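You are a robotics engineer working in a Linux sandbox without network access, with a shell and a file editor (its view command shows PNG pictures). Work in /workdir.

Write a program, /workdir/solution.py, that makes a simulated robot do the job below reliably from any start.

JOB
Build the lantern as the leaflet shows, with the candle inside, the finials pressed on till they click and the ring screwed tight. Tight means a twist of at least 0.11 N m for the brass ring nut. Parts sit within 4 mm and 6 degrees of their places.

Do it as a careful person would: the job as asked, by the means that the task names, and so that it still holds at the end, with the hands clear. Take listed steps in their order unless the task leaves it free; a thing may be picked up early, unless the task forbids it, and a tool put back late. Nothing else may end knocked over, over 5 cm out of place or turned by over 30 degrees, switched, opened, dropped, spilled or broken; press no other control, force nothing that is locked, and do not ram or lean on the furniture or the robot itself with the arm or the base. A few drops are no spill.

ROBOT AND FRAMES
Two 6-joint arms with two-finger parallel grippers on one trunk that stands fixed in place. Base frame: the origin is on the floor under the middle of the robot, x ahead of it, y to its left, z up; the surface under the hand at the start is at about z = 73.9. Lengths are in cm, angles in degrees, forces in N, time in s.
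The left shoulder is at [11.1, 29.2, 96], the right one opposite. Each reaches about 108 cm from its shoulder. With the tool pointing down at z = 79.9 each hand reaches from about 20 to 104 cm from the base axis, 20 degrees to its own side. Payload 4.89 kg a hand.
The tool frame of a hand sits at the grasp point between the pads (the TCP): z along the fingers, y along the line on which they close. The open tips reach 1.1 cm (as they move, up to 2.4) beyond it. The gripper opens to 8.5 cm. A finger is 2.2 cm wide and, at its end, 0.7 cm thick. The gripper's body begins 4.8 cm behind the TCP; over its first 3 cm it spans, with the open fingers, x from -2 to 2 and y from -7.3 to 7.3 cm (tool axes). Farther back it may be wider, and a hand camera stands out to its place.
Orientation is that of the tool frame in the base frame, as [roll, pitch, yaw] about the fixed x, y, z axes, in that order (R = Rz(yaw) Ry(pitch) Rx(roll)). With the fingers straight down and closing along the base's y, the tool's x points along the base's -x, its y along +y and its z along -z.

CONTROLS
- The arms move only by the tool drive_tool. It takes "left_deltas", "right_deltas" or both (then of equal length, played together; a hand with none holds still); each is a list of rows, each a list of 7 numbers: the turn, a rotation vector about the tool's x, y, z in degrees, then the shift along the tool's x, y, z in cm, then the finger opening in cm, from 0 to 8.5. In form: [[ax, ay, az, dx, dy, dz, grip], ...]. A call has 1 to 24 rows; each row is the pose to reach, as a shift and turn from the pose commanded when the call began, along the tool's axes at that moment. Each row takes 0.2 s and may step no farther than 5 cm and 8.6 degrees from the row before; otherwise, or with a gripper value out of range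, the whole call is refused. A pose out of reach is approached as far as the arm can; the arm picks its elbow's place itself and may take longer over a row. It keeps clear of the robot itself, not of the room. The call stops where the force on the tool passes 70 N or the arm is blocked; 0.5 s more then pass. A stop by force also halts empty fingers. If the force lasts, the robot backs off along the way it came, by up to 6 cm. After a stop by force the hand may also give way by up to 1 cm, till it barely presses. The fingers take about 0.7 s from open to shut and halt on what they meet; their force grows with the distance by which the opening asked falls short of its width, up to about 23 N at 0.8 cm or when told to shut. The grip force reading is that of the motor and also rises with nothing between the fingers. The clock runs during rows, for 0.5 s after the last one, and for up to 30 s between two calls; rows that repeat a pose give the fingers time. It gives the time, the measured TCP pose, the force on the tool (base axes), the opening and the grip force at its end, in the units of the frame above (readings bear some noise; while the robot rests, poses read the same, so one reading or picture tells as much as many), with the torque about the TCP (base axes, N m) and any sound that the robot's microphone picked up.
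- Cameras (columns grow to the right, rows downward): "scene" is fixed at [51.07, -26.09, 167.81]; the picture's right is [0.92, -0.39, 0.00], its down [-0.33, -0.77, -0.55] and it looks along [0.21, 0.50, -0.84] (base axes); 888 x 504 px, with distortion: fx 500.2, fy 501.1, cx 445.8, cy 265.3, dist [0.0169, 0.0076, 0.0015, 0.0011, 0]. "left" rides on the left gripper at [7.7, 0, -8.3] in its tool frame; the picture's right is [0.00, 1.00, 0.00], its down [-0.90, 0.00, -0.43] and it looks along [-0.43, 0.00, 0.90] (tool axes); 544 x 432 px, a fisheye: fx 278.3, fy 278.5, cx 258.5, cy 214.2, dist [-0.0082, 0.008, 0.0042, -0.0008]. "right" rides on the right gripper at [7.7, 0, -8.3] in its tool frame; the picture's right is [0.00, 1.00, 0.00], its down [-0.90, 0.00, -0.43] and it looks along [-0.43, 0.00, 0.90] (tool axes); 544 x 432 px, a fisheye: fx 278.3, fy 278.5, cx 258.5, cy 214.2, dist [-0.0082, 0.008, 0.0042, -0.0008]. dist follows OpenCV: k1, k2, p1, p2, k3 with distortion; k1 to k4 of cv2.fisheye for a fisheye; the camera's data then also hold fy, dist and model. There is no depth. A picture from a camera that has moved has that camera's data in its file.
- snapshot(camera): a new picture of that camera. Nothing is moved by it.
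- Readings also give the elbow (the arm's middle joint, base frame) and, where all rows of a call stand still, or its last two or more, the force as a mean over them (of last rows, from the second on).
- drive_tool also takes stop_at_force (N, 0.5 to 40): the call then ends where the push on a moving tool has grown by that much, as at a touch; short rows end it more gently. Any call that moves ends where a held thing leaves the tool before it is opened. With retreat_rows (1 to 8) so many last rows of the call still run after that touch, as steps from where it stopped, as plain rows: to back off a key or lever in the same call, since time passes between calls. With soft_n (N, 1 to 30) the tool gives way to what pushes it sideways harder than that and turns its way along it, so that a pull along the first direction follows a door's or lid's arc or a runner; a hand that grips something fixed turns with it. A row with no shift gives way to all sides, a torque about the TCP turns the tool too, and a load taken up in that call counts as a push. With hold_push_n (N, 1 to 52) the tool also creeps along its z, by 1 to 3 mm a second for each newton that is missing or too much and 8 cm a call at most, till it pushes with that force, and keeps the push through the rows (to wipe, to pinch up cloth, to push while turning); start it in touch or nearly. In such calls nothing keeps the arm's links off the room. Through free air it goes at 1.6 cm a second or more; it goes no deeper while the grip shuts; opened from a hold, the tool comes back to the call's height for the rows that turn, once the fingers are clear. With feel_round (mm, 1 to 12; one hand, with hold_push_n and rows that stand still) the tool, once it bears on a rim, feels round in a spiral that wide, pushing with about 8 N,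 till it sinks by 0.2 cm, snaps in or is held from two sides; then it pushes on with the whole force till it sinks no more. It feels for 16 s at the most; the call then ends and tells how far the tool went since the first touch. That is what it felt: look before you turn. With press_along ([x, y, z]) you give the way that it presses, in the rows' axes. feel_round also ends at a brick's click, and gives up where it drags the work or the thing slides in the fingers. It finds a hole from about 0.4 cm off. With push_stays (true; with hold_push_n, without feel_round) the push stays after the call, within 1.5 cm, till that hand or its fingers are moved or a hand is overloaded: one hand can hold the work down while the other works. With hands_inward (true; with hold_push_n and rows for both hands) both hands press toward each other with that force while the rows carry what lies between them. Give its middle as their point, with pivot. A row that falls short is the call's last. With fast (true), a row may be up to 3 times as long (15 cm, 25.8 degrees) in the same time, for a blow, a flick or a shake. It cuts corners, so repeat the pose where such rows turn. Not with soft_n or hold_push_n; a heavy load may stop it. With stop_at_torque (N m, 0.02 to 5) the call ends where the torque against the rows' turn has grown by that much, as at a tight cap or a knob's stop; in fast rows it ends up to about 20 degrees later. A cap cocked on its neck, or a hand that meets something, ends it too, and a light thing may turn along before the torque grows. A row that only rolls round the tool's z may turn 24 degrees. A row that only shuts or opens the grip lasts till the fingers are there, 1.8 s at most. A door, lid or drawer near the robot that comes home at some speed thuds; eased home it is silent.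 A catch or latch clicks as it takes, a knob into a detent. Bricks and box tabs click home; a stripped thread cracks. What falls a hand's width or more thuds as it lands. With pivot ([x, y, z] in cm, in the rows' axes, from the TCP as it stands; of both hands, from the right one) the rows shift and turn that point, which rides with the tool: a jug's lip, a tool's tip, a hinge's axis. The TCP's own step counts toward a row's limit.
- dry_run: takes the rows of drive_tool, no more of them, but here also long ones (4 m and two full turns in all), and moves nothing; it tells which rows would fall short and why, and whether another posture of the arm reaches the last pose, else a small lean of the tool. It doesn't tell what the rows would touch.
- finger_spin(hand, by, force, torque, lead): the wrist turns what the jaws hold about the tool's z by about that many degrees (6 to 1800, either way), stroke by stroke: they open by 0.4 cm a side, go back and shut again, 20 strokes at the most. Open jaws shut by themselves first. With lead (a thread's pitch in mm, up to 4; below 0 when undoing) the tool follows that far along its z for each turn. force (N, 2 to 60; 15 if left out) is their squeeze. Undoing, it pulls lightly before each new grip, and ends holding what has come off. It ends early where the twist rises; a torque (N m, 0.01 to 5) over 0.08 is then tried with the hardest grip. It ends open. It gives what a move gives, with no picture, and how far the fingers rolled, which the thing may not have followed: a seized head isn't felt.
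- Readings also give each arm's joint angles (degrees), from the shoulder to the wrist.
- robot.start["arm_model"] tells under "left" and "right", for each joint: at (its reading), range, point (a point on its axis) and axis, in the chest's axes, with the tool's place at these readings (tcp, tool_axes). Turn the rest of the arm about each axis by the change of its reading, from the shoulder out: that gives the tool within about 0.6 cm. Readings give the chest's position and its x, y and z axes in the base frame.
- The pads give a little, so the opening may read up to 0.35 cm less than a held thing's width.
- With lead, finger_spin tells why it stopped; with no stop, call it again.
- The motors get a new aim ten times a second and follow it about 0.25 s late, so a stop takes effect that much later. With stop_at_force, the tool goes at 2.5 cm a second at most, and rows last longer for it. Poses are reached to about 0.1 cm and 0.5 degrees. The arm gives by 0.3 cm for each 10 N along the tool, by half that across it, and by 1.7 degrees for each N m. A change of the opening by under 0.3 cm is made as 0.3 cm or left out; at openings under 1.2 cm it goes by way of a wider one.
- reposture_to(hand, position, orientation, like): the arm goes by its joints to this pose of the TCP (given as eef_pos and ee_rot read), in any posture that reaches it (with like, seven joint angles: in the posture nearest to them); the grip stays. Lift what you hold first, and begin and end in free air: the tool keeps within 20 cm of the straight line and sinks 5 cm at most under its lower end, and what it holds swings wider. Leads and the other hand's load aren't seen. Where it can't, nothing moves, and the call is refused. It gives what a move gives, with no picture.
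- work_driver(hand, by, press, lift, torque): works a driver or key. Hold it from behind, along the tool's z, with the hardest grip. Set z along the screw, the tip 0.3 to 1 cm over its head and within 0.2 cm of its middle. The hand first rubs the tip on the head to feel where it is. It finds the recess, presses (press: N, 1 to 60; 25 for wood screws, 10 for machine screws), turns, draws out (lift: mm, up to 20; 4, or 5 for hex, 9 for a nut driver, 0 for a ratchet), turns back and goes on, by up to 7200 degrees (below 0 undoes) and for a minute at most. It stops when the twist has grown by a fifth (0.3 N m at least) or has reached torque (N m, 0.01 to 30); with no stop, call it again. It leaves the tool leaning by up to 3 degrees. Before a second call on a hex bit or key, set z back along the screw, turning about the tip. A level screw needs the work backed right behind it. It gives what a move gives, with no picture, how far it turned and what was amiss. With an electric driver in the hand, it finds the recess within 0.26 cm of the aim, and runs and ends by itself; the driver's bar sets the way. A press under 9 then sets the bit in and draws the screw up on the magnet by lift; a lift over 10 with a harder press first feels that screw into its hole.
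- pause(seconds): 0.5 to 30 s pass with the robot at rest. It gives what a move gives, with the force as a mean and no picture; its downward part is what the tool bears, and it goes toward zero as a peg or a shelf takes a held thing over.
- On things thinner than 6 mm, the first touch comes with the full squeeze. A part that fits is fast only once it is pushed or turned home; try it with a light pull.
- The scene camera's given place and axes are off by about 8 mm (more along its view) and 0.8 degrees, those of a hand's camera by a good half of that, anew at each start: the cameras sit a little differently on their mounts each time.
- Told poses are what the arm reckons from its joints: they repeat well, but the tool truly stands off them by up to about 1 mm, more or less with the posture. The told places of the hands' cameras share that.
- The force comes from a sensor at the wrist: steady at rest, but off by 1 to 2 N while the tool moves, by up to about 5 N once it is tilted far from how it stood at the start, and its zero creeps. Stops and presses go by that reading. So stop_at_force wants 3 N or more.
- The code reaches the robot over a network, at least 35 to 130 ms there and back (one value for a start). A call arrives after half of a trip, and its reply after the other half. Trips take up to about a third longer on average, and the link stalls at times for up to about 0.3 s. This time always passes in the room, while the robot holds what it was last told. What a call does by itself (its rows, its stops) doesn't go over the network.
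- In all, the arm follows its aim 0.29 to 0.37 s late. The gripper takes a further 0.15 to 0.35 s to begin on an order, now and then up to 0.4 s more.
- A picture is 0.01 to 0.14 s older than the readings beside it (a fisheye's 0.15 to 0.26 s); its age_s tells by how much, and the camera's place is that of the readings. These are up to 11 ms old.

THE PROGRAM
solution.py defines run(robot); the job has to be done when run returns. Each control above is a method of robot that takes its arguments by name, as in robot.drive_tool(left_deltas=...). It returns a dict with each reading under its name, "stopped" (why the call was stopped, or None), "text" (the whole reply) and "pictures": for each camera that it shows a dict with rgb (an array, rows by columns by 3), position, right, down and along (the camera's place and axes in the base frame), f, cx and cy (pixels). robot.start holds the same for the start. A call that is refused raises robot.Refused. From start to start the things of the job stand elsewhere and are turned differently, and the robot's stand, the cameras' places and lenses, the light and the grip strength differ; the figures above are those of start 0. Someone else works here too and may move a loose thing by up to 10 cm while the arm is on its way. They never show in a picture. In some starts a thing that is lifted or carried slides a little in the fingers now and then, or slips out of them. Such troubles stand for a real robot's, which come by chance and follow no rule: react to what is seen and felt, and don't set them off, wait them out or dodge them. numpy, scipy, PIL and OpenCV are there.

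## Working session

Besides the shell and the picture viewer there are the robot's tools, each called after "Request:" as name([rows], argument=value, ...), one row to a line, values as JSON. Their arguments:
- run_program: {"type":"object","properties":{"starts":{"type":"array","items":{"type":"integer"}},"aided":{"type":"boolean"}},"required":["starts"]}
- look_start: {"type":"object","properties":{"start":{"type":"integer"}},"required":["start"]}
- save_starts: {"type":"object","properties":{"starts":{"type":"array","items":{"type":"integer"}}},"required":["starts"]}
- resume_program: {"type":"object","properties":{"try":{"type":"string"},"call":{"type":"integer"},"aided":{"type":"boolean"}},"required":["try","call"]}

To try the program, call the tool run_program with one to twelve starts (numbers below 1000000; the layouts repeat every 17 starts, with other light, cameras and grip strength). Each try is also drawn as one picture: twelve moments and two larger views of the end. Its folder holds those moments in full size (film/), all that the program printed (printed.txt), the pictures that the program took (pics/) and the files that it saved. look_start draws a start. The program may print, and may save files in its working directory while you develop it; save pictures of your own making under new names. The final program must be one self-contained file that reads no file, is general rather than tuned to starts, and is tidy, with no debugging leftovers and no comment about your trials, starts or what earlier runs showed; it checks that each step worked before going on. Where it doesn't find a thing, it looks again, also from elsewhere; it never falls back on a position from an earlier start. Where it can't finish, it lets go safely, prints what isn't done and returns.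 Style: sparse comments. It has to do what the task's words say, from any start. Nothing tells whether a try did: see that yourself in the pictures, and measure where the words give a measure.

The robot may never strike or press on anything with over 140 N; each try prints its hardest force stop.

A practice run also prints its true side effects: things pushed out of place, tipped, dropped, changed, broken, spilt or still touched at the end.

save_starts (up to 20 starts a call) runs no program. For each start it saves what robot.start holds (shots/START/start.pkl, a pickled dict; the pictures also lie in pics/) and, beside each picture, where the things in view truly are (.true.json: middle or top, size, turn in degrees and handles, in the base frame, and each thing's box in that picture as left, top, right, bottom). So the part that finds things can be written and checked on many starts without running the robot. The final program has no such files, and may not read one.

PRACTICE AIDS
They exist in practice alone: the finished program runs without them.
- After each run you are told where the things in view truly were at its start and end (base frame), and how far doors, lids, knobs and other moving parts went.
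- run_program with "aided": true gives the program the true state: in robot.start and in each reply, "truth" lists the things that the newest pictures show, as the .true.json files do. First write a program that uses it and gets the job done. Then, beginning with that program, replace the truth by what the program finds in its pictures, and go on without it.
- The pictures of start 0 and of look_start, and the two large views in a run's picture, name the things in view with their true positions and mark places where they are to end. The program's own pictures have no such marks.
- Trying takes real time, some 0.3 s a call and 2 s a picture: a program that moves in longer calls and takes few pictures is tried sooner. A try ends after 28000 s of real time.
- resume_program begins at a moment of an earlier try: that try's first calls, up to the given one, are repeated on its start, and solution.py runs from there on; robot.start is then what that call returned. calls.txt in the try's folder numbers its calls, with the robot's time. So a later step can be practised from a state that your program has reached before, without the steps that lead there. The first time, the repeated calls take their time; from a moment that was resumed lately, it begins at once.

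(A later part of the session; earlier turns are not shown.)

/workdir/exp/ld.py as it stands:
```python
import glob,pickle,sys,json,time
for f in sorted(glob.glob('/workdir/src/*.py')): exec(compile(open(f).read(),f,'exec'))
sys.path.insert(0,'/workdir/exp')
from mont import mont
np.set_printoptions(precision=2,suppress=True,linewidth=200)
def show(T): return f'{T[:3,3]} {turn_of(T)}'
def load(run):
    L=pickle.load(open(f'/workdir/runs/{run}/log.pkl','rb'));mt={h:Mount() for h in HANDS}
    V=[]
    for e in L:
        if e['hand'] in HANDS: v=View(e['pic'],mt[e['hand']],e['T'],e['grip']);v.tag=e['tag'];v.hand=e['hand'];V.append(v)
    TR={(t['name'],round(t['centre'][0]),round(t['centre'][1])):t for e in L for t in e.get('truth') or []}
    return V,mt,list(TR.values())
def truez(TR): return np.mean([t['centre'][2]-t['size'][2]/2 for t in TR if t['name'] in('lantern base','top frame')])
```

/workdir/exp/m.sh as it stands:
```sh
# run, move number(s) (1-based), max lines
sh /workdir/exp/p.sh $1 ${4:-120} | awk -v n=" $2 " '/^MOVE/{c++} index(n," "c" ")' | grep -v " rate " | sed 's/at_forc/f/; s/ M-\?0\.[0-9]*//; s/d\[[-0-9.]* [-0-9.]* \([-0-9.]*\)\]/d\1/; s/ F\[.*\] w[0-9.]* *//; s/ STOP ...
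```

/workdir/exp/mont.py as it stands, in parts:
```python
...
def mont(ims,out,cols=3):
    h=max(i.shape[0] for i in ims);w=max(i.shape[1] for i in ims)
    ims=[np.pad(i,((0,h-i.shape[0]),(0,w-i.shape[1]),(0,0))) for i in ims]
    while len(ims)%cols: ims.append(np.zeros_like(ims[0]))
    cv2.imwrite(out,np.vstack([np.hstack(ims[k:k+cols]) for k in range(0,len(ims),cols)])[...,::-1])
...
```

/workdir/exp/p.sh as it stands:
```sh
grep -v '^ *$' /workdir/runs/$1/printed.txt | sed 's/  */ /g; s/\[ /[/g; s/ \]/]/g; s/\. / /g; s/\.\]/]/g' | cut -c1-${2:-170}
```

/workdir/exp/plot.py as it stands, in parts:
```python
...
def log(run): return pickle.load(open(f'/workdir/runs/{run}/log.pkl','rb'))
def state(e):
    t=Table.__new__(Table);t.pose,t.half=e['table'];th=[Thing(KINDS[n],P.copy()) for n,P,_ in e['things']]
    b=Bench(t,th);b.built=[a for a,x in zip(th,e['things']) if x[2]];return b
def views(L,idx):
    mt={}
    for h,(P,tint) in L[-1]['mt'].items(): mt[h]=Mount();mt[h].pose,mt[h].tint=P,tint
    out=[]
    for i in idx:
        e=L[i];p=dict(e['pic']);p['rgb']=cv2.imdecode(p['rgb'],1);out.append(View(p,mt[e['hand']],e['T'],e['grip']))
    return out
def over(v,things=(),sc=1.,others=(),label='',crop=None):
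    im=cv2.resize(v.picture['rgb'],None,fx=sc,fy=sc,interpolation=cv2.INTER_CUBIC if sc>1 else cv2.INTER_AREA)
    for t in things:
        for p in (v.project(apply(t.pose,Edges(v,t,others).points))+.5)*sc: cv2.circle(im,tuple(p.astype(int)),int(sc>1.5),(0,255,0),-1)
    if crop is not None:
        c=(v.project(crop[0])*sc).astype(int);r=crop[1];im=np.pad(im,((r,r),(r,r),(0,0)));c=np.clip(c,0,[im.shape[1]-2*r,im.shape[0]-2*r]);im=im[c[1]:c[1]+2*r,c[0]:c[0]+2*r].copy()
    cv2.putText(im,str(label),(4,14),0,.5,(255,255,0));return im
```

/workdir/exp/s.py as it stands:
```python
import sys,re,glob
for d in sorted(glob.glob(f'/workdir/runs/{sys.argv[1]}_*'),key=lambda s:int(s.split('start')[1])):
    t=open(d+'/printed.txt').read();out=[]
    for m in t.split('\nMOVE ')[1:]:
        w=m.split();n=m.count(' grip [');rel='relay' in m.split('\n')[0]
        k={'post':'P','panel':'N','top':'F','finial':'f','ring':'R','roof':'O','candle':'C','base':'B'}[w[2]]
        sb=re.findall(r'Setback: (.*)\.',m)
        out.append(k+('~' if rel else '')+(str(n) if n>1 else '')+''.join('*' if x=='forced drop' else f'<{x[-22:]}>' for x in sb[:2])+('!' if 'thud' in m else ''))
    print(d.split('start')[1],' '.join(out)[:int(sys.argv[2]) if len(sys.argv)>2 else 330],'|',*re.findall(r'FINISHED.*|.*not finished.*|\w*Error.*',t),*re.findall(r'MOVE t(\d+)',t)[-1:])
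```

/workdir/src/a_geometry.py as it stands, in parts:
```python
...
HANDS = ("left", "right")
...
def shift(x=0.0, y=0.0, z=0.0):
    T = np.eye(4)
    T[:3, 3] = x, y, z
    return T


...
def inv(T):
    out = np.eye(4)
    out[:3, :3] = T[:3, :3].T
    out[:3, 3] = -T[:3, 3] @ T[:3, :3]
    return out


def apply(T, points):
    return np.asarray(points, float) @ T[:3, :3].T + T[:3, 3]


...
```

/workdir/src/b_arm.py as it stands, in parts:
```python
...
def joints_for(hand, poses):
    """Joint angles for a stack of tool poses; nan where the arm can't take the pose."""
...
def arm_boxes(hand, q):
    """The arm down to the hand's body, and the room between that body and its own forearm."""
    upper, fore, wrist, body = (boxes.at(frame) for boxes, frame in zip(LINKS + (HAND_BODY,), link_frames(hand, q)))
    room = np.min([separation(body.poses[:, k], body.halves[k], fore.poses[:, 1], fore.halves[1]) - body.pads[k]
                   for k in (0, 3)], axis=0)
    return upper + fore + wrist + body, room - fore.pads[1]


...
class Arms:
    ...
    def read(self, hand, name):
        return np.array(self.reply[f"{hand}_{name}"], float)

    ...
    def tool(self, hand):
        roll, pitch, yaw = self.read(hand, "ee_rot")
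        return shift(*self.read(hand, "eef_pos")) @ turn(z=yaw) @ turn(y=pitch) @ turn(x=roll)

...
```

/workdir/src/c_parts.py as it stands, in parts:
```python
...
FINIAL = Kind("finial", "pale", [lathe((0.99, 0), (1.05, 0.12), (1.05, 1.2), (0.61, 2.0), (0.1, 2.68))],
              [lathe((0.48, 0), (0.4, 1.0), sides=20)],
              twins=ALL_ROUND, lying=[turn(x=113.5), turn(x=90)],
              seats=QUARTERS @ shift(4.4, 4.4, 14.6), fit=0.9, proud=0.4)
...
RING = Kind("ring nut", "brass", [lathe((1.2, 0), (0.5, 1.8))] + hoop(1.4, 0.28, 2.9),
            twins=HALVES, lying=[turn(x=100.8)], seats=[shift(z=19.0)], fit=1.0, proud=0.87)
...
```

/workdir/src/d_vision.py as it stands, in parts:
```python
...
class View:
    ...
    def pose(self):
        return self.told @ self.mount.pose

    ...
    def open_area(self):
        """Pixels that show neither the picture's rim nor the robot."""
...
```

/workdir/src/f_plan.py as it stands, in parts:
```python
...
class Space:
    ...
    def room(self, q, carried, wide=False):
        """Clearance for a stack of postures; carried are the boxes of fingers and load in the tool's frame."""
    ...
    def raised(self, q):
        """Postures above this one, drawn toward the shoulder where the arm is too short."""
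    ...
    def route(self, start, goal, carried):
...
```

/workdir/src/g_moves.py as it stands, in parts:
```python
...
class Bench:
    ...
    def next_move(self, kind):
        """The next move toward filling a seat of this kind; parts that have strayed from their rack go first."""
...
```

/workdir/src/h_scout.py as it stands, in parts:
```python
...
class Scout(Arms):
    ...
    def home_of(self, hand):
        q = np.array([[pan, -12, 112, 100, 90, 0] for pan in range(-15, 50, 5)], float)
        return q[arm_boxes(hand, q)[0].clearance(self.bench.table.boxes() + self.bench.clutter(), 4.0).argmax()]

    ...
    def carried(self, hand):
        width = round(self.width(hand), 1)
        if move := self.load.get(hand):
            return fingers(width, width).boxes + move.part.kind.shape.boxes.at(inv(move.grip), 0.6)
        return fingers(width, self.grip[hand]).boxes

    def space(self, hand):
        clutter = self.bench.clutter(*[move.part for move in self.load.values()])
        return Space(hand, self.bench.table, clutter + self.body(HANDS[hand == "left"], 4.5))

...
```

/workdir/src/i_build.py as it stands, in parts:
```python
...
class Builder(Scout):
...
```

Request:
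run_program(starts=[112,113,114,115,116,117,118,120,126,127])

```text
start 112: the program ran to its end; ended at 1060 s after 456 calls; force stops 0; side effects: none; picture: runs/040_start112/film.png
truly, at the start (base frame, cm): lantern base middle [85.6, 7.9, 76.2], turned 98.0 degrees; grooved post middle [86.7, 42.6, 82.7], turned -76.0 degrees; lantern panel middle [91.0, -7.3, 81.1], turned 33.0 degrees; grooved post middle [88.1, 37.2, 82.7], turned 104.0 degrees; lantern panel middle [93.6, -11.1, 81.1], turned 33.0 degrees; grooved post middle [89.5, 31.8, 82.7], turned 14.0 degrees; lantern panel middle [96.1, -15.0, 81.1], turned 33.0 degrees; grooved post middle [90.9, 26.4, 82.7], turned -166.0 degrees; lantern panel middle [98.6, -18.9, 81.1], turned 33.0 degrees; battery candle middle [64.4, 13.3, 77.8], turned 151.0 degrees; top frame middle [69.6, -12.7, 75.5], turned 175.0 degrees; lantern roof middle [67.9, -33.4, 78.0], turned 25.0 degrees; pointed finial middle [66.5, 25.8, 75.8], turned 24.0 degrees; pointed finial middle [79.9, 19.4, 75.8], turned 99.0 degrees; pointed finial middle [72.1, -0.7, 75.8], turned 177.0 degrees; pointed finial middle [67.0, -0.2, 75.8], turned 96.0 degrees
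truly, at the end (base frame, cm): lantern base middle [71.3, -14.3, 76.2], turned -178.0 degrees; grooved post middle [67.0, -18.9, 83.3], turned 1.0 degrees; lantern panel middle [75.7, -14.2, 82.9], turned -89.0 degrees; grooved post middle [75.6, -9.8, 83.3], turned -178.0 degrees; lantern panel middle [71.5, -18.8, 82.9], turned -178.0 degrees; grooved post middle [75.8, -18.6, 83.3], turned 91.0 degrees; lantern panel middle [71.2, -9.9, 82.9], turned -179.0 degrees; grooved post middle [66.8, -10.0, 83.3], turned -88.0 degrees; lantern panel middle [66.9, -14.5, 82.9], turned 91.0 degrees; top frame middle [71.3, -14.4, 89.1], turned 91.0 degrees; lantern roof middle [71.4, -14.4, 91.8], turned 2.0 degrees; pointed finial middle [66.8, -10.0, 91.0], turned 99.0 degrees; pointed finial middle [75.8, -18.6, 91.0], turned 175.0 degrees; pointed finial middle [75.6, -9.8, 91.0], turned 148.0 degrees; pointed finial middle [67.0, -18.9, 91.0], turned 93.0 degrees; brass ring nut middle [71.4, -14.4, 96.1], turned -41.0 degrees

start 113: the program ran to its end; ended at 983 s after 436 calls; force stops 0; side effects: none; picture: runs/040_start113/film.png
truly, at the start (base frame, cm): lantern base middle [72.2, 22.9, 74.5], turned -95.0 degrees; grooved post middle [77.3, 60.2, 81.0], turned -60.0 degrees; lantern panel middle [90.6, 6.1, 79.4], turned 13.0 degrees; grooved post middle [80.1, 55.4, 81.0], turned 120.0 degrees; lantern panel middle [91.7, 1.6, 79.4], turned 13.0 degrees; grooved post middle [82.8, 50.5, 81.0], turned 30.0 degrees; lantern panel middle [92.7, -2.9, 79.4], turned 13.0 degrees; grooved post middle [85.6, 45.6, 81.0], turned -150.0 degrees; lantern panel middle [93.8, -7.3, 79.4], turned 13.0 degrees; battery candle middle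 [60.5, 38.7, 76.1], turned -147.0 degrees; top frame middle [74.9, 0.6, 73.8], turned -159.0 degrees; lantern roof middle [83.0, -17.5, 76.4], turned 40.0 degrees; pointed finial middle [73.9, 71.5, 74.1], turned 171.0 degrees; pointed finial middle [68.4, 44.5, 74.1], turned 132.0 degrees; pointed finial middle [85.0, 28.8, 74.1], turned 99.0 degrees; pointed finial middle [69.6, 34.4, 74.1], turned -75.0 degrees
truly, at the end (base frame, cm): lantern base middle [75.2, 1.1, 74.5], turned 11.0 degrees; grooved post middle [70.1, 4.6, 81.6], turned -77.0 degrees; lantern panel middle [79.6, 1.9, 81.2], turned -79.0 degrees; lantern panel middle [76.2, -3.1, 81.2], turned 11.0 degrees; grooved post middle [71.8, -4.0, 81.6], turned 10.0 degrees; lantern panel middle [74.4, 5.4, 81.2], turned 11.0 degrees; grooved post middle [80.5, -2.4, 81.6], turned 101.0 degrees; lantern panel middle [71.0, 0.3, 81.2], turned 101.0 degrees; battery candle middle [75.3, 1.1, 77.1], turned -177.0 degrees; top frame middle [75.3, 1.1, 87.4], turned 101.0 degrees; lantern roof middle [75.3, 1.1, 90.2], turned 12.0 degrees; pointed finial middle [70.1, 4.6, 89.3], turned 165.0 degrees; pointed finial middle [71.8, -4.0, 89.3], turned -160.0 degrees; pointed finial middle [78.7, 6.3, 89.3], turned 123.0 degrees; pointed finial middle [80.5, -2.4, 89.3], turned -146.0 degrees; brass ring nut middle [75.3, 1.1, 94.5], turned 92.0 degrees

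start 114: the program ran to its end; ended at 961 s after 428 calls; force stops 0; side effects: none; picture: runs/040_start114/film.png
truly, at the start (base frame, cm): lantern base middle [86.0, 19.3, 75.7], turned -85.0 degrees; grooved post middle [88.8, 55.6, 82.2], turned -88.0 degrees; lantern panel middle [86.1, 3.6, 80.6], turned 27.0 degrees; grooved post middle [88.9, 50.0, 82.2], turned 92.0 degrees; lantern panel middle [88.2, -0.5, 80.6], turned 27.0 degrees; grooved post middle [89.1, 44.4, 82.2], turned 2.0 degrees; lantern panel middle [90.3, -4.6, 80.6], turned 27.0 degrees; grooved post middle [89.3, 38.8, 82.2], turned -178.0 degrees; lantern panel middle [92.4, -8.7, 80.6], turned 27.0 degrees; battery candle middle [92.4, 31.5, 77.3], turned 144.0 degrees; top frame middle [72.4, -4.7, 75.0], turned 125.0 degrees; lantern roof middle [70.7, 10.1, 77.6], turned -71.0 degrees; pointed finial middle [72.0, 41.5, 75.3], turned 118.0 degrees; pointed finial middle [83.1, 38.6, 75.3], turned 37.0 degrees; pointed finial middle [66.0, 38.5, 75.3], turned 118.0 degrees; pointed finial middle [70.1, 19.1, 75.3], turned 112.0 degrees
truly, at the end (base frame, cm): lantern base middle [74.3, -8.9, 75.7], turned -175.0 degrees; grooved post middle [78.4, -4.2, 82.8], turned -175.0 degrees; lantern panel middle [74.7, -13.3, 82.4], turned 5.0 degrees; grooved post middle [70.3, -13.7, 82.8], turned 4.0 degrees; lantern panel middle [78.7, -8.6, 82.4], turned 94.0 degrees; grooved post middle [79.1, -12.9, 82.8], turned 94.0 degrees; lantern panel middle [74.0, -4.5, 82.4], turned 5.0 degrees; grooved post middle [69.6, -4.9, 82.8], turned -83.0 degrees; lantern panel middle [69.9, -9.3, 82.4], turned 94.0 degrees; battery candle middle [74.4, -8.9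, 78.3], turned 115.0 degrees; top frame middle [74.4, -8.9, 88.6], turned 5.0 degrees; lantern roof middle [74.4, -8.9, 91.4], turned -174.0 degrees; pointed finial middle [70.3, -13.7, 90.5], turned 176.0 degrees; pointed finial middle [69.6, -5.0, 90.5], turned 102.0 degrees; pointed finial middle [79.1, -12.9, 90.5], turned -170.0 degrees; pointed finial middle [78.4, -4.2, 90.5], turned 101.0 degrees

start 115: the program ran to its end; ended at 986 s after 429 calls; force stops 0; side effects: none; picture: runs/040_start115/film.png
truly, at the start (base frame, cm): lantern base middle [87.0, 24.3, 74.7], turned -173.0 degrees; grooved post middle [83.2, 59.4, 81.2], turned -79.0 degrees; lantern panel middle [86.3, -4.4, 79.6], turned -18.0 degrees; grooved post middle [84.2, 53.9, 81.2], turned 101.0 degrees; lantern panel middle [84.8, -8.8, 79.6], turned -18.0 degrees; grooved post middle [85.3, 48.4, 81.2], turned 11.0 degrees; lantern panel middle [83.4, -13.2, 79.6], turned -18.0 degrees; grooved post middle [86.3, 42.9, 81.2], turned -169.0 degrees; lantern panel middle [82.0, -17.5, 79.6], turned -18.0 degrees; battery candle middle [68.8, 38.4, 76.3], turned 166.0 degrees; top frame middle [71.9, 9.8, 74.0], turned -94.0 degrees; lantern roof middle [69.7, -5.7, 76.5], turned 86.0 degrees; pointed finial middle [67.1, 58.9, 74.3], turned 45.0 degrees; pointed finial middle [74.5, 21.3, 74.3], turned 77.0 degrees; pointed finial middle [62.0, 55.4, 74.3], turned 156.0 degrees; pointed finial middle [59.3, 39.2, 74.3], turned 121.0 degrees
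truly, at the end (base frame, cm): lantern base middle [87.1, 24.3, 74.7], turned -173.0 degrees; grooved post middle [82.1, 28.1, 81.8], turned -84.0 degrees; lantern panel middle [91.5, 24.9, 81.4], turned -83.0 degrees; grooved post middle [92.0, 20.5, 81.8], turned 97.0 degrees; lantern panel middle [87.6, 19.9, 81.4], turned 7.0 degrees; grooved post middle [83.2, 19.4, 81.8], turned 7.0 degrees; lantern panel middle [86.5, 28.7, 81.4], turned 7.0 degrees; grooved post middle [90.9, 29.2, 81.8], turned -172.0 degrees; lantern panel middle [82.6, 23.7, 81.4], turned -83.0 degrees; battery candle middle [87.1, 24.3, 77.3], turned 136.0 degrees; top frame middle [87.1, 24.3, 87.6], turned -83.0 degrees; lantern roof middle [87.0, 24.3, 90.3], turned 99.0 degrees; pointed finial middle [82.1, 28.1, 89.5], turned -171.0 degrees; pointed finial middle [90.9, 29.2, 89.5], turned 136.0 degrees; pointed finial middle [83.2, 19.4, 89.5], turned -178.0 degrees; pointed finial middle [92.0, 20.5, 89.5], turned -151.0 degrees

start 116: the program ran to its end; ended at 1025 s after 447 calls; force stops 0; side effects: none; picture: runs/040_start116/film.png
truly, at the start (base frame, cm): lantern base middle [79.5, 9.5, 75.7], turned -20.0 degrees; grooved post middle [85.7, 44.9, 82.2], turned -72.0 degrees; lantern panel middle [93.5, -12.1, 80.6], turned 0.0 degrees; grooved post middle [87.4, 39.6, 82.2], turned 108.0 degrees; lantern panel middle [93.5, -16.7, 80.6], turned 0.0 degrees; grooved post middle [89.0, 34.3, 82.2], turned 18.0 degrees; lantern panel middle [93.5, -21.3, 80.6], turned 0.0 degrees; grooved post middle [90.7, 28.9, 82.2], turned -162.0 degrees; lantern panel middle [93.5, -25.9, 80.6], turned 0.0 degrees; battery candle middle [71.7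, 42.3, 77.3], turned -145.0 degrees; top frame middle [72.6, -10.8, 75.0], turned -108.0 degrees; lantern roof middle [78.6, -30.7, 77.5], turned -133.0 degrees; pointed finial middle [70.5, 22.2, 75.3], turned 116.0 degrees; pointed finial middle [87.3, 51.1, 75.3], turned -120.0 degrees; pointed finial middle [71.1, 32.4, 75.3], turned 106.0 degrees; pointed finial middle [84.5, -3.3, 75.3], turned 179.0 degrees
truly, at the end (base frame, cm): lantern base middle [72.8, -10.4, 75.7], turned 94.0 degrees; grooved post middle [68.2, -6.2, 82.8], turned -87.0 degrees; lantern panel middle [68.4, -10.7, 82.4], turned 93.0 degrees; grooved post middle [68.7, -15.0, 82.8], turned 4.0 degrees; lantern panel middle [72.6, -6.0, 82.4], turned 3.0 degrees; grooved post middle [77.6, -14.5, 82.8], turned 93.0 degrees; lantern panel middle [73.2, -14.8, 82.4], turned 3.0 degrees; grooved post middle [77.0, -5.7, 82.8], turned -176.0 degrees; lantern panel middle [77.3, -10.1, 82.4], turned 93.0 degrees; battery candle middle [72.9, -10.3, 78.3], turned 168.0 degrees; top frame middle [72.9, -10.4, 88.6], turned 92.0 degrees; lantern roof middle [72.9, -10.4, 91.3], turned 93.0 degrees; pointed finial middle [77.6, -14.5, 90.5], turned -171.0 degrees; pointed finial middle [77.0, -5.7, 90.5], turned 117.0 degrees; pointed finial middle [68.7, -15.0, 90.5], turned 117.0 degrees; pointed finial middle [68.2, -6.2, 90.5], turned 96.0 degrees

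start 117: the program ran to its end; ended at 1189 s after 532 calls; force stops 0; side effects: none; picture: runs/040_start117/film.png
truly, at the start (base frame, cm): lantern base middle [75.5, 32.8, 75.1], turned -70.0 degrees; grooved post middle [93.7, 39.2, 81.6], turned -107.0 degrees; lantern panel middle [88.2, -13.2, 80.0], turned 12.0 degrees; grooved post middle [92.1, 33.8, 81.6], turned 73.0 degrees; lantern panel middle [89.2, -17.7, 80.0], turned 12.0 degrees; grooved post middle [90.4, 28.5, 81.6], turned -17.0 degrees; lantern panel middle [90.1, -22.2, 80.0], turned 12.0 degrees; grooved post middle [88.8, 23.1, 81.6], turned 163.0 degrees; lantern panel middle [91.0, -26.7, 80.0], turned 12.0 degrees; battery candle middle [74.9, 2.4, 76.7], turned 134.0 degrees; top frame middle [73.9, -19.9, 74.4], turned 159.0 degrees; lantern roof middle [74.1, -43.2, 77.0], turned -119.0 degrees; pointed finial middle [70.4, 15.9, 74.8], turned 114.0 degrees; pointed finial middle [76.3, 11.6, 74.8], turned -142.0 degrees; pointed finial middle [102.1, 33.0, 74.8], turned 124.0 degrees; pointed finial middle [87.0, -4.9, 74.8], turned -46.0 degrees
truly, at the end (base frame, cm): lantern base middle [72.5, -14.8, 75.1], turned -141.0 degrees; grooved post middle [78.8, -15.5, 82.2], turned 130.0 degrees; lantern panel middle [75.3, -18.2, 81.8], turned 39.0 degrees; grooved post middle [73.2, -8.7, 82.2], turned -140.0 degrees; lantern panel middle [76.0, -12.1, 81.8], turned -51.0 degrees; grooved post middle [71.9, -21.0, 82.2], turned 39.0 degrees; lantern panel middle [69.1, -17.5, 81.8], turned -51.0 degrees; grooved post middle [66.3, -14.2, 82.2], turned -51.0 degrees; lantern panel middle [69.8, -11.4, 81.8], turned 38.0 degrees; battery candle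 middle [72.4, -14.9, 77.7], turned -166.0 degrees; top frame middle [72.6, -14.8, 88.0], turned 39.0 degrees; lantern roof middle [72.6, -14.8, 90.8], turned 129.0 degrees; pointed finial middle [78.8, -15.5, 89.9], turned -61.0 degrees; pointed finial middle [73.2, -8.7, 89.9], turned 119.0 degrees; pointed finial middle [66.3, -14.2, 89.9], turned -178.0 degrees; pointed finial middle [71.9, -21.0, 89.9], turned -59.0 degrees

start 118: the program ran to its end; ended at 1017 s after 454 calls; force stops 0; side effects: none; picture: runs/040_start118/film.png
truly, at the start (base frame, cm): lantern base middle [93.4, 21.7, 75.3], turned 0.0 degrees; grooved post middle [96.7, 53.5, 81.8], turned -102.0 degrees; lantern panel middle [90.2, -8.3, 80.2], turned 2.0 degrees; grooved post middle [95.5, 48.0, 81.8], turned 78.0 degrees; lantern panel middle [90.3, -12.9, 80.2], turned 2.0 degrees; grooved post middle [94.4, 42.5, 81.8], turned -12.0 degrees; lantern panel middle [90.4, -17.5, 80.2], turned 2.0 degrees; grooved post middle [93.3, 37.0, 81.8], turned 168.0 degrees; lantern panel middle [90.6, -22.1, 80.2], turned 2.0 degrees; battery candle middle [78.7, 33.4, 76.9], turned -10.0 degrees; top frame middle [74.4, 9.6, 74.6], turned 20.0 degrees; lantern roof middle [95.4, 5.3, 77.1], turned -113.0 degrees; pointed finial middle [78.3, 48.1, 74.9], turned -53.0 degrees; pointed finial middle [77.3, 55.9, 74.9], turned 27.0 degrees; pointed finial middle [72.6, 26.5, 74.9], turned 137.0 degrees; pointed finial middle [83.4, 35.2, 74.9], turned 110.0 degrees
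truly, at the end (base frame, cm): lantern base middle [76.0, -8.3, 75.3], turned 90.0 degrees; grooved post middle [80.3, -12.8, 82.4], turned 88.0 degrees; lantern panel middle [71.6, -8.2, 82.0], turned -92.0 degrees; grooved post middle [71.5, -12.7, 82.4], turned -1.0 degrees; lantern panel middle [76.0, -12.7, 82.0], turned -1.0 degrees; grooved post middle [71.7, -3.9, 82.4], turned -90.0 degrees; lantern panel middle [76.1, -3.9, 82.0], turned -1.0 degrees; grooved post middle [80.5, -4.0, 82.4], turned 180.0 degrees; lantern panel middle [80.4, -8.4, 82.0], turned 89.0 degrees; battery candle middle [76.0, -8.3, 77.9], turned 155.0 degrees; top frame middle [76.0, -8.3, 88.2], turned -2.0 degrees; lantern roof middle [76.0, -8.3, 90.9], turned 178.0 degrees; pointed finial middle [80.3, -12.8, 90.1], turned -161.0 degrees; pointed finial middle [71.5, -12.7, 90.1], turned -174.0 degrees; pointed finial middle [71.7, -3.9, 90.1], turned -109.0 degrees; pointed finial middle [80.5, -4.0, 90.1], turned 105.0 degrees

start 120: the program ran to its end; ended at 965 s after 420 calls; force stops 0; side effects: none; picture: runs/040_start120/film.png
truly, at the start (base frame, cm): lantern base middle [77.6, -45.3, 75.2], turned -127.0 degrees; grooved post middle [99.1, -17.7, 81.7], turned -127.0 degrees; lantern panel middle [68.7, -53.7, 80.1], turned -36.0 degrees; grooved post middle [95.8, -22.2, 81.7], turned 53.0 degrees; lantern panel middle [66.0, -57.5, 80.1], turned -36.0 degrees; grooved post middle [92.4, -26.7, 81.7], turned -37.0 degrees; lantern panel middle [63.3, -61.2, 80.1], turned -36.0 degrees; grooved post middle [89.0, -31.1, 81.7], turned 143.0 degrees; lantern panel middle [60.6, -64.9, 80.1], turned -36.0 degrees; battery candle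 middle [99.3, -2.0, 76.8], turned 102.0 degrees; top frame middle [50.1, -49.0, 74.5], turned -53.0 degrees; lantern roof middle [42.9, -69.8, 77.1], turned 164.0 degrees; pointed finial middle [66.8, -39.5, 74.8], turned -133.0 degrees; pointed finial middle [88.5, -15.5, 74.8], turned 135.0 degrees; pointed finial middle [82.0, -27.1, 74.8], turned 96.0 degrees; pointed finial middle [92.3, -37.5, 74.9], turned -128.0 degrees
truly, at the end (base frame, cm): lantern base middle [65.1, -85.6, 75.2], turned 166.0 degrees; grooved post middle [59.7, -88.8, 82.3], turned -15.0 degrees; lantern panel middle [69.4, -86.6, 81.9], turned 76.0 degrees; grooved post middle [61.9, -80.3, 82.3], turned -103.0 degrees; lantern panel middle [64.1, -89.9, 81.9], turned 166.0 degrees; grooved post middle [68.3, -91.0, 82.3], turned 76.0 degrees; lantern panel middle [60.8, -84.6, 81.9], turned 76.0 degrees; grooved post middle [70.4, -82.4, 82.3], turned 166.0 degrees; lantern panel middle [66.2, -81.3, 81.9], turned 166.0 degrees; battery candle middle [65.1, -85.7, 77.8], turned 155.0 degrees; top frame middle [65.1, -85.6, 88.1], turned -15.0 degrees; lantern roof middle [65.1, -85.6, 90.9], turned 77.0 degrees; pointed finial middle [61.9, -80.3, 90.0], turned -95.0 degrees; pointed finial middle [68.3, -91.0, 90.0], turned 173.0 degrees; pointed finial middle [70.5, -82.4, 90.0], turned 94.0 degrees; pointed finial middle [59.7, -88.8, 90.0], turned -130.0 degrees

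start 126: the program ran to its end; ended at 1144 s after 508 calls; force stops 0; side effects: none; picture: runs/040_start126/film.png
truly, at the start (base frame, cm): lantern base middle [87.7, 10.1, 74.3], turned -82.0 degrees; grooved post middle [90.5, 42.7, 80.8], turned -91.0 degrees; lantern panel middle [87.2, -14.3, 79.2], turned -15.0 degrees; grooved post middle [90.4, 37.1, 80.8], turned 89.0 degrees; lantern panel middle [86.0, -18.7, 79.2], turned -15.0 degrees; grooved post middle [90.3, 31.5, 80.8], turned -1.0 degrees; lantern panel middle [84.8, -23.2, 79.2], turned -15.0 degrees; grooved post middle [90.1, 25.9, 80.8], turned 179.0 degrees; lantern panel middle [83.7, -27.6, 79.2], turned -15.0 degrees; battery candle middle [74.0, 18.7, 75.9], turned -162.0 degrees; top frame middle [69.0, -12.9, 73.6], turned -24.0 degrees; lantern roof middle [73.4, -28.9, 76.2], turned 160.0 degrees; pointed finial middle [89.7, 52.0, 74.0], turned 117.0 degrees; pointed finial middle [105.6, 32.6, 74.0], turned -29.0 degrees; pointed finial middle [83.0, 32.1, 74.0], turned 130.0 degrees; pointed finial middle [67.3, 8.2, 74.0], turned 77.0 degrees
truly, at the end (base frame, cm): lantern base middle [77.0, 0.3, 74.3], turned 66.0 degrees; grooved post middle [71.2, -1.9, 81.4], turned -24.0 degrees; lantern panel middle [75.3, -3.7, 81.0], turned 156.0 degrees; grooved post middle [82.9, 2.5, 81.4], turned 156.0 degrees; lantern panel middle [73.0, 2.1, 81.0], turned 65.0 degrees; grooved post middle [74.9, 6.1, 81.4], turned -114.0 degrees; lantern panel middle [78.8, 4.3, 81.0], turned -24.0 degrees; grooved post middle [79.3, -5.6, 81.4], turned 64.0 degrees; lantern panel middle [81.1, -1.5, 81.0], turned 66.0 degrees; battery candle middle [77.0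, 0.2, 76.9], turned 55.0 degrees; top frame middle [77.1, 0.3, 87.2], turned -25.0 degrees; lantern roof middle [77.1, 0.3, 90.0], turned 66.0 degrees; pointed finial middle [74.9, 6.1, 89.1], turned -165.0 degrees; pointed finial middle [79.3, -5.6, 89.1], turned -107.0 degrees; pointed finial middle [82.9, 2.5, 89.1], turned 133.0 degrees; pointed finial middle [71.2, -1.9, 89.1], turned 138.0 degrees

start 127: the program ran to its end; ended at 1295 s after 563 calls; force stops 0; side effects: none; picture: runs/040_start127/film.png
truly, at the start (base frame, cm): lantern base middle [76.7, 6.0, 76.1], turned -67.0 degrees; grooved post middle [90.9, 38.8, 82.6], turned -96.0 degrees; lantern panel middle [87.5, -17.3, 81.0], turned -11.0 degrees; grooved post middle [90.3, 33.3, 82.6], turned 84.0 degrees; lantern panel middle [86.6, -21.8, 81.0], turned -11.0 degrees; grooved post middle [89.7, 27.7, 82.6], turned -6.0 degrees; lantern panel middle [85.7, -26.3, 81.0], turned -11.0 degrees; grooved post middle [89.2, 22.1, 82.6], turned 174.0 degrees; lantern panel middle [84.9, -30.8, 81.0], turned -11.0 degrees; battery candle middle [63.7, 21.6, 77.7], turned 60.0 degrees; top frame middle [73.6, -12.9, 75.4], turned 88.0 degrees; lantern roof middle [72.6, -34.7, 77.9], turned 69.0 degrees; pointed finial middle [64.1, 30.2, 75.7], turned 162.0 degrees; pointed finial middle [76.1, 29.3, 75.7], turned 16.0 degrees; pointed finial middle [76.7, 38.2, 75.7], turned 45.0 degrees; pointed finial middle [91.1, 6.2, 75.7], turned -62.0 degrees
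truly, at the end (base frame, cm): lantern base middle [71.0, 4.6, 76.1], turned -92.0 degrees; grooved post middle [66.4, 0.4, 83.2], turned -3.0 degrees; lantern panel middle [71.2, 9.1, 82.8], turned 177.0 degrees; lantern panel middle [75.4, 4.5, 82.8], turned 87.0 degrees; grooved post middle [75.2, 0.0, 83.2], turned 87.0 degrees; lantern panel middle [70.8, 0.2, 82.8], turned 177.0 degrees; grooved post middle [66.8, 9.3, 83.2], turned -92.0 degrees; lantern panel middle [66.6, 4.9, 82.8], turned 87.0 degrees; battery candle middle [70.9, 4.6, 78.7], turned -179.0 degrees; top frame middle [71.0, 4.6, 89.0], turned -3.0 degrees; lantern roof middle [71.1, 4.6, 91.7], turned -2.0 degrees; pointed finial middle [75.6, 8.9, 90.9], turned 68.0 degrees; pointed finial middle [75.2, 0.0, 90.9], turned -178.0 degrees; pointed finial middle [66.8, 9.3, 90.9], turned -177.0 degrees; pointed finial middle [66.4, 0.4, 90.9], turned -177.0 degrees; brass ring nut middle [71.1, 4.6, 96.0], turned 85.0 degrees
```

```bash
cd /workdir && cp -r src src_040 && python exp/s.py 040 400; for s in runs/039_start1* runs/040_start1*; do echo -n "$s "; tac $s/printed.txt | grep -m1 "push_n14" | sed 's/.* z/z/' | tr '\n' ' '; grep -c "push_n10" $s/printed.txt | tr '\n' ' ';  grep -c "snap" $s/printed.txt; done | sed 's/runs\/0.._start//'
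```

```text
112 F~ B~ C P P P P N N N2 N2 F f f f f~ f O R~ R | FINISHED [] 1054.5 815
113 F~ B~ C P P P P N N N N F f f f f~ f O R~ R~ R | FINISHED [] 979.4 760
114 F~ B~ C P P P P N N N N F f f f f~ f O R~ R | FINISHED [] 957.6 738
115 C P P P P N N N N F f f~ f f~ f f~<ped out of the fingers> f O R~ R | FINISHED [] 982.4 745
116 F~ B~ C P P P P N N N N F f f f~ f f~ f O R~ R | FINISHED [] 1021.9 797
117 F~ B~ C P P P P<ped out of the fingers> P~ P N N N N F f f f~ f f~ f O R~<ped out of the fingers> R~ R | FINISHED [] 1182.9 951
118 B~ C P P P P N N N<ped out of the fingers> N N F<s missed the top frame> F f f f f~ f O R~ R | FINISHED [] 1013.6 778
120 B~ C P P P P N N N N F f f f f~ f~ f O R~ R | FINISHED [] 960.8 740
126 B~ C P P P P N N N N F f f~<gers missed the finial> f~ f f f~ f f~ f O R~<e way for the left arm> R~ R~ R | FINISHED [] 1140.7 912
127 B~ C P P<ped out of the fingers> P~ P~ P P P N N N N F f< way for the right arm> f< way for the right arm> f~ f f~ f f~ f f~ f O R~ R | FINISHED [] 1287.0 1057
102 z96.99 F[-0.  1. 12.] M0.17 w0.55  12 4
103 z96.18 F[-0. -0. 13.] M0.27 w0.56  12 4
104 z96.80 F[-0.  0. 15.] M0.22 w0.55  12 4
105 z97.90 F[ 0.  1. 12.] M0.2 w0.55  12 4
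106 z97.69 F[ 0.  0. 14.] M0.2 w0.55  12 4
107 z97.19 F[ 0. -1. 14.] M0.23 w0.56  12 4
108 z97.17 F[-0.  0. 14.] M0.19 w0.57  12 4
109 z96.51 F[-0. -1. 13.] M0.2 w0.56  12 4
110 z97.72 F[-1.  2. 14.] M0.2 w0.55  12 4
111 z97.04 F[-1. -0. 14.] M0.21 w0.57  13 4
112 z98.08 F[ 0. -0. 15.] M0.21 w0.57  13 4
113 z96.16 F[-1.  1. 14.] M0.2 w0.54  12 4
114 z97.52 F[-0.  1. 14.] M0.22 w0.55  12 4
115 z96.35 F[-1. -0. 14.] M0.21 w0.56  12 4
116 z97.37 F[ 0.  0. 15.] M0.26 w0.55  12 4
117 z96.95 F[-2. -1. 14.] M0.24 w0.55  12 4
118 z97.24 F[ 0.  1. 13.] M0.26 w0.56  12 4
120 z97.17 F[-0. -0. 14.] M0.2 w0.55  12 4
126 z95.91 F[ 1. -1. 16.] M0.24 w0.57  12 4
127 z98.08 F[-1.  0. 14.] M0.27 w0.56  12 4
```

View /workdir/runs/040_start127/film.png

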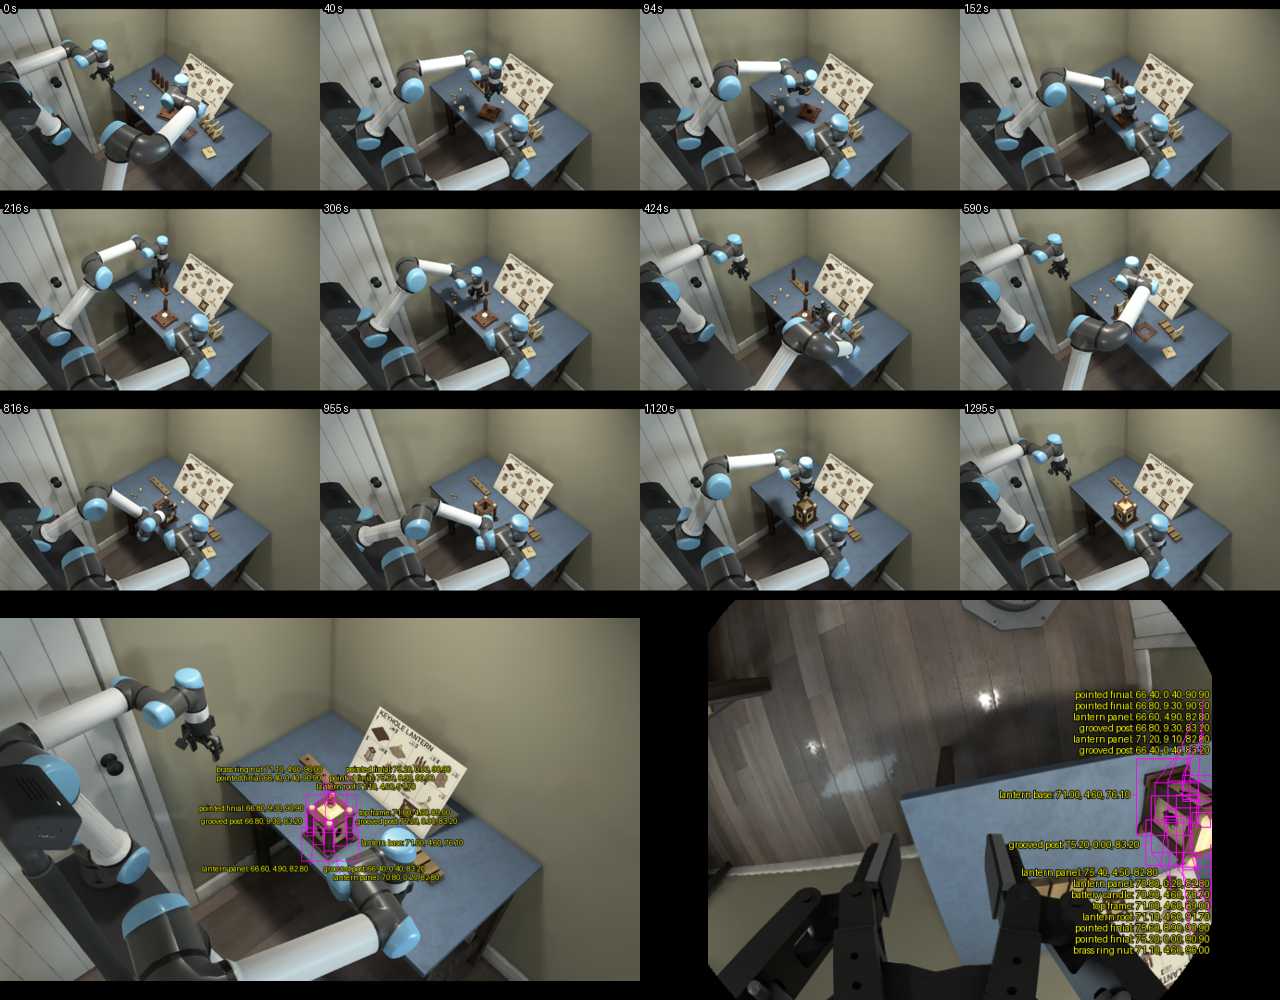

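```bash
cd /workdir && sh exp/m.sh 040_start118 "9 10 12 13" 30 | cut -c1-200; echo; sh exp/m.sh 040_start126 "13 14 22" 30 | cut -c1-200; echo; sh exp/m.sh 040_start127 "15 16" 30 | cut -c1-200; echo;  sh exp/m.sh 040_start112 "10 11" 30 | cut -c1-200; cat exp/t33.py | head -20
```

```text
MOVE t350.3 c155 panel right cost 4.0 lean 0/0 [90 -13 80]->[76 -13 76] 
 #43 place [0 -0.01 -0] 0.5 [0.91]
Setback: a part slipped out of the fingers.
SEARCHED 378.0 48 missing []
MOVE t378.0 c172 panel right cost 7.1 lean 0/0 [90 -13 80]->[76 -13 76] 
 #48 place [-0.12 -0.1 -0.02] 0.0 [0.86]
 #49 grip [-0.03 0.01 0.02][0 -0.1 -0] [0.94] L [-0.06 -0.04 0] 0.2 0.93 0.74 f4! d0.32 z86.87
 #50 seated True [0.91] [0.01 -0.02 -0] 0.5
MOVE t444.4 c201 top frame left cost 4.6 lean 0/0 [74 10 74]->[76 -8 88] 
 #54 place [-0.02 0.07 -0] 0.0 [0.84] f6! d0.68 z77.13
Setback: the fingers missed the top frame.
 ident top frame [82.6 9.9 74.5] 1.0 0.82
SEARCHED 471.7 59 missing []
MOVE t471.7 c217 top frame right cost 4.6 lean 0/0 [83 10 74]->[76 -8 88] 
 #59 place [0.13 0 -0] 0.1 [0.95]
 #60 grip [0.03 0.06 0.08][-0.2 0.1 -0.1] [0.96] L [0.04 -0.02 -0.01] 0.0 0.96 0.0 f4! d0.33 z90.09
 #61 seated True [0.88] [-0.08 -0.03 -0.01] 0.3

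MOVE t475.8 c218 finial left cost 14.3 lean 0/0 [67 8 74]->[68 -16 75] relay
 #55 place [-0.14 -0.05 0] 0.8 [0.44]
Setback: the fingers missed the finial.
SEARCHED 511.1 60 missing []
MOVE t511.1 c235 finial left cost 16.3 lean 48/48 [106 33 74]->[67 -14 75] relay
 #60 place [0.03 -0.04 0] 1.9 [0.57] f4! d0.25 z75.65
MOVE t801.9 c369 ring nut left cost 12.8 lean 36/65 [82 38 74]->[67 -18 74] relay
 #82 place [0.04 -0.02 -0] 2.0 [0.49]
Setback: no free way for the left arm. f4! d0.28 z75.80
 ident ring nut [82.1 38.1 73.8] -0.2 0.79
SEARCHED 848.2 87 missing []

MOVE t669.3 c300 finial right cost 9.1 lean 42/72 [64 30 76]->[76 9 90] 
Setback: no free way for the right arm.
MOVE t673.9 c301 finial right cost 12.1 lean 42/72 [64 30 76]->[76 9 90] 
Setback: no free way for the right arm.

MOVE t420.9 c174 panel right cost 5.2 lean 16/16 [96 -15 81]->[71 -10 77] 
 #45 place [-0.02 0.01 -0] 0.2 [0.92]
 #46 grip [0.15 0.07 -0.47][0.1 -0.1 0.2] [0.64] L [0.03 0.02 -0] 0.2 0.87 0.24 f4! d1.75 z98.71
 #47 grip [0.01 -0.01 0][0.1 0 -0] [0.68] L [-0.03 -0.02 0] 0.1 0.9 0.62 f4! d0.83 z87.79 f7! d0.83 z87.79 f10! d0.82 z87.78
 #48 seated True [0.84] [0.03 0 -0.04] 0.4
MOVE t464.4 c195 panel right cost 4.7 lean 16/16 [99 -19 81]->[67 -14 77] 
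 #49 place [0.01 -0.04 -0.02] 0.3 [0.89]
 #50 grip [0.14 0.03 -0.48][0.2 0.2 0.3] [0.71] L [0.06 0 -0.03] 0.3 0.95 0.58 f4! d1.6 z97.85
 #51 grip [-0.16 0 0.47][-0.3 -0.2 0.1] [0.76] L [-0.01 0.04 0.02] 0.3 0.81 0.53 f4! d0.25 z87.01
 #52 seated True [0.93] [0 0.02 -0.04] 0.3
exec(open('/workdir/exp/plot.py').read())
def why(b,part,pose=None,seat=False):
    pose=part.pose if pose is None else pose;kind=part.kind
    for hand in HANDS:
        sp=Space(hand,b.table,b.clutter(part))
        for n,hold in enumerate(HOLDS[kind]):
            tools=pose@kind.twins@hold.poses[:,None]
            lean,skew=angle(tools[...,:3,2],-UP),abs(tools[...,2,1]);ok=(lean<105)&(skew<.3)
            out=[(lean<105).sum(),ok.sum()];T=tools[ok]
            for h in (0,5,1.5):
                if not len(T): break
                q=joints_for(hand,shift(z=h)@T);r=sp.room(q,hold.boxes);out+=[f'|{np.isfinite(q[:,0]).sum()}',(r>-.5).sum(),r.max().round(1)];T=T[r>-.5]
            print(hand,n,*out)
def fallen(run,kind,idx):
    L=log(run);b=state(L[idx[-1]]);V=views(L,idx)
    for t in b.loose(kind): 
        if t.upset: b.strike(t)
    n=len(b.things);find_fallen(b,V,kind,.4)
    return b,V,(b.things[-1] if len(b.things)>n else None)
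if __name__=='__main__' and sys.argv[0].endswith('t33.py'):
```

```bash
cd /workdir && cat > exp/t45.py <<'E'
exec(open('/workdir/exp/plot.py').read())
def setup(run,i):
    L=log(run);b=state(L[i]);s=Builder.__new__(Builder);s.bench=b;s.home={h:s.home_of(h) for h in HANDS};s.load={};s.grip={h:8.5 for h in HANDS}
    s.joints=lambda h:s.home[h];s.width=lambda h:3.;return L,b,s
def test(s,h,a,g):
    sp=s.space(h);c=s.carried(h);print('ends',a.round(),g.round(),sp.room(np.array([a,g]),c,True))
    for q in (a,g):
        R=np.array(list(sp.raised(q)));print(' raised',sp.room(R,c,True),arm_boxes(h,R)[1])
    for n,(x,y) in dict(full=(a,g),a=(a,s.home[h]),g=(s.home[h],g)).items():
        t=time.time()
        try: print(n,len(sp.route(x,y,c)),round(time.time()-t,1))
        except Blocked: print(n,'blocked',round(time.time()-t,1))
L,b,s=setup('040_start126',82);m=b.next_move(RING);print(m.cost,m.hand);s.load={m.hand:m}
test(s,m.hand,joints_for(m.hand,shift(z=5)@m.part.pose@m.grip),joints_for(m.hand,shift(z=5)@m.goal@m.grip))
L=log('040_start127');i=next(i for i,e in enumerate(L) if e['call']>301)
L,b,s=setup('040_start127',i);m=b.next_move(FINIAL);print(m.cost,m.hand);s.grip[m.hand]=3.4
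test(s,m.hand,s.home[m.hand],joints_for(m.hand,shift(z=5)@m.part.pose@m.grip))
E
python exp/t45.py; cat > exp/t46.py <<'E'
exec(open('/workdir/exp/plot.py').read())
def held(run,i,j):
    L=log(run);v,=views(L,[i]);b=state(L[j]);(h,(k,g)),=L[j]['load'].items();p=b.things[k];p.pose=v.tool@inv(g);v.open_area[:]=1;return over(v,[p],3,label=f'{i} {j}',crop=(apply(v.tool,[2,0,1]),250))[:,130:370]
mont([held('040_start112',*a) for a in ((46,46),(46,47),(47,46),(50,50),(50,51),(51,50))],'v/a.png',6)
E
python exp/t46.py
```

```text
12.781340559985827 left
ends [ -2.  68.  32.  69. 110. 150.] [ 51.  73.  40. 103. 154. -78.] [1.   0.38]
 raised [1. 1. 1. 1. 1. 1. 1. 1.] [4.73 4.73 4.73 4.73 4.73 4.73 4.72 4.72]
 raised [  0.38  -1.92  -4.92  -8.92 -12.15 -13.62 -13.35 -13.13] [0.38 0.38 0.38 0.38 0.38 0.38 0.38 0.38]
full blocked 4.6
a 2 0.0
g 3 0.3
9.055170551959003 right
ends [-15. -12. 112. 100.  90.   0.] [ 51.  64.  54. 149. 120.  40.] [ 1.   -8.46]
 raised [1. 1. 1. 1. 1. 1. 1. 1.] [5.14 5.14 5.14 5.14 5.14 5.14 5.14 5.14]
 raised [ -8.46 -10.05 -10.54 -12.63 -12.63 -11.44 -10.04 -10.23] [4.39 4.39 4.39 4.39 4.39 4.39 4.39 4.39]
full blocked 3.3
a 2 0.0
g blocked 3.2
```

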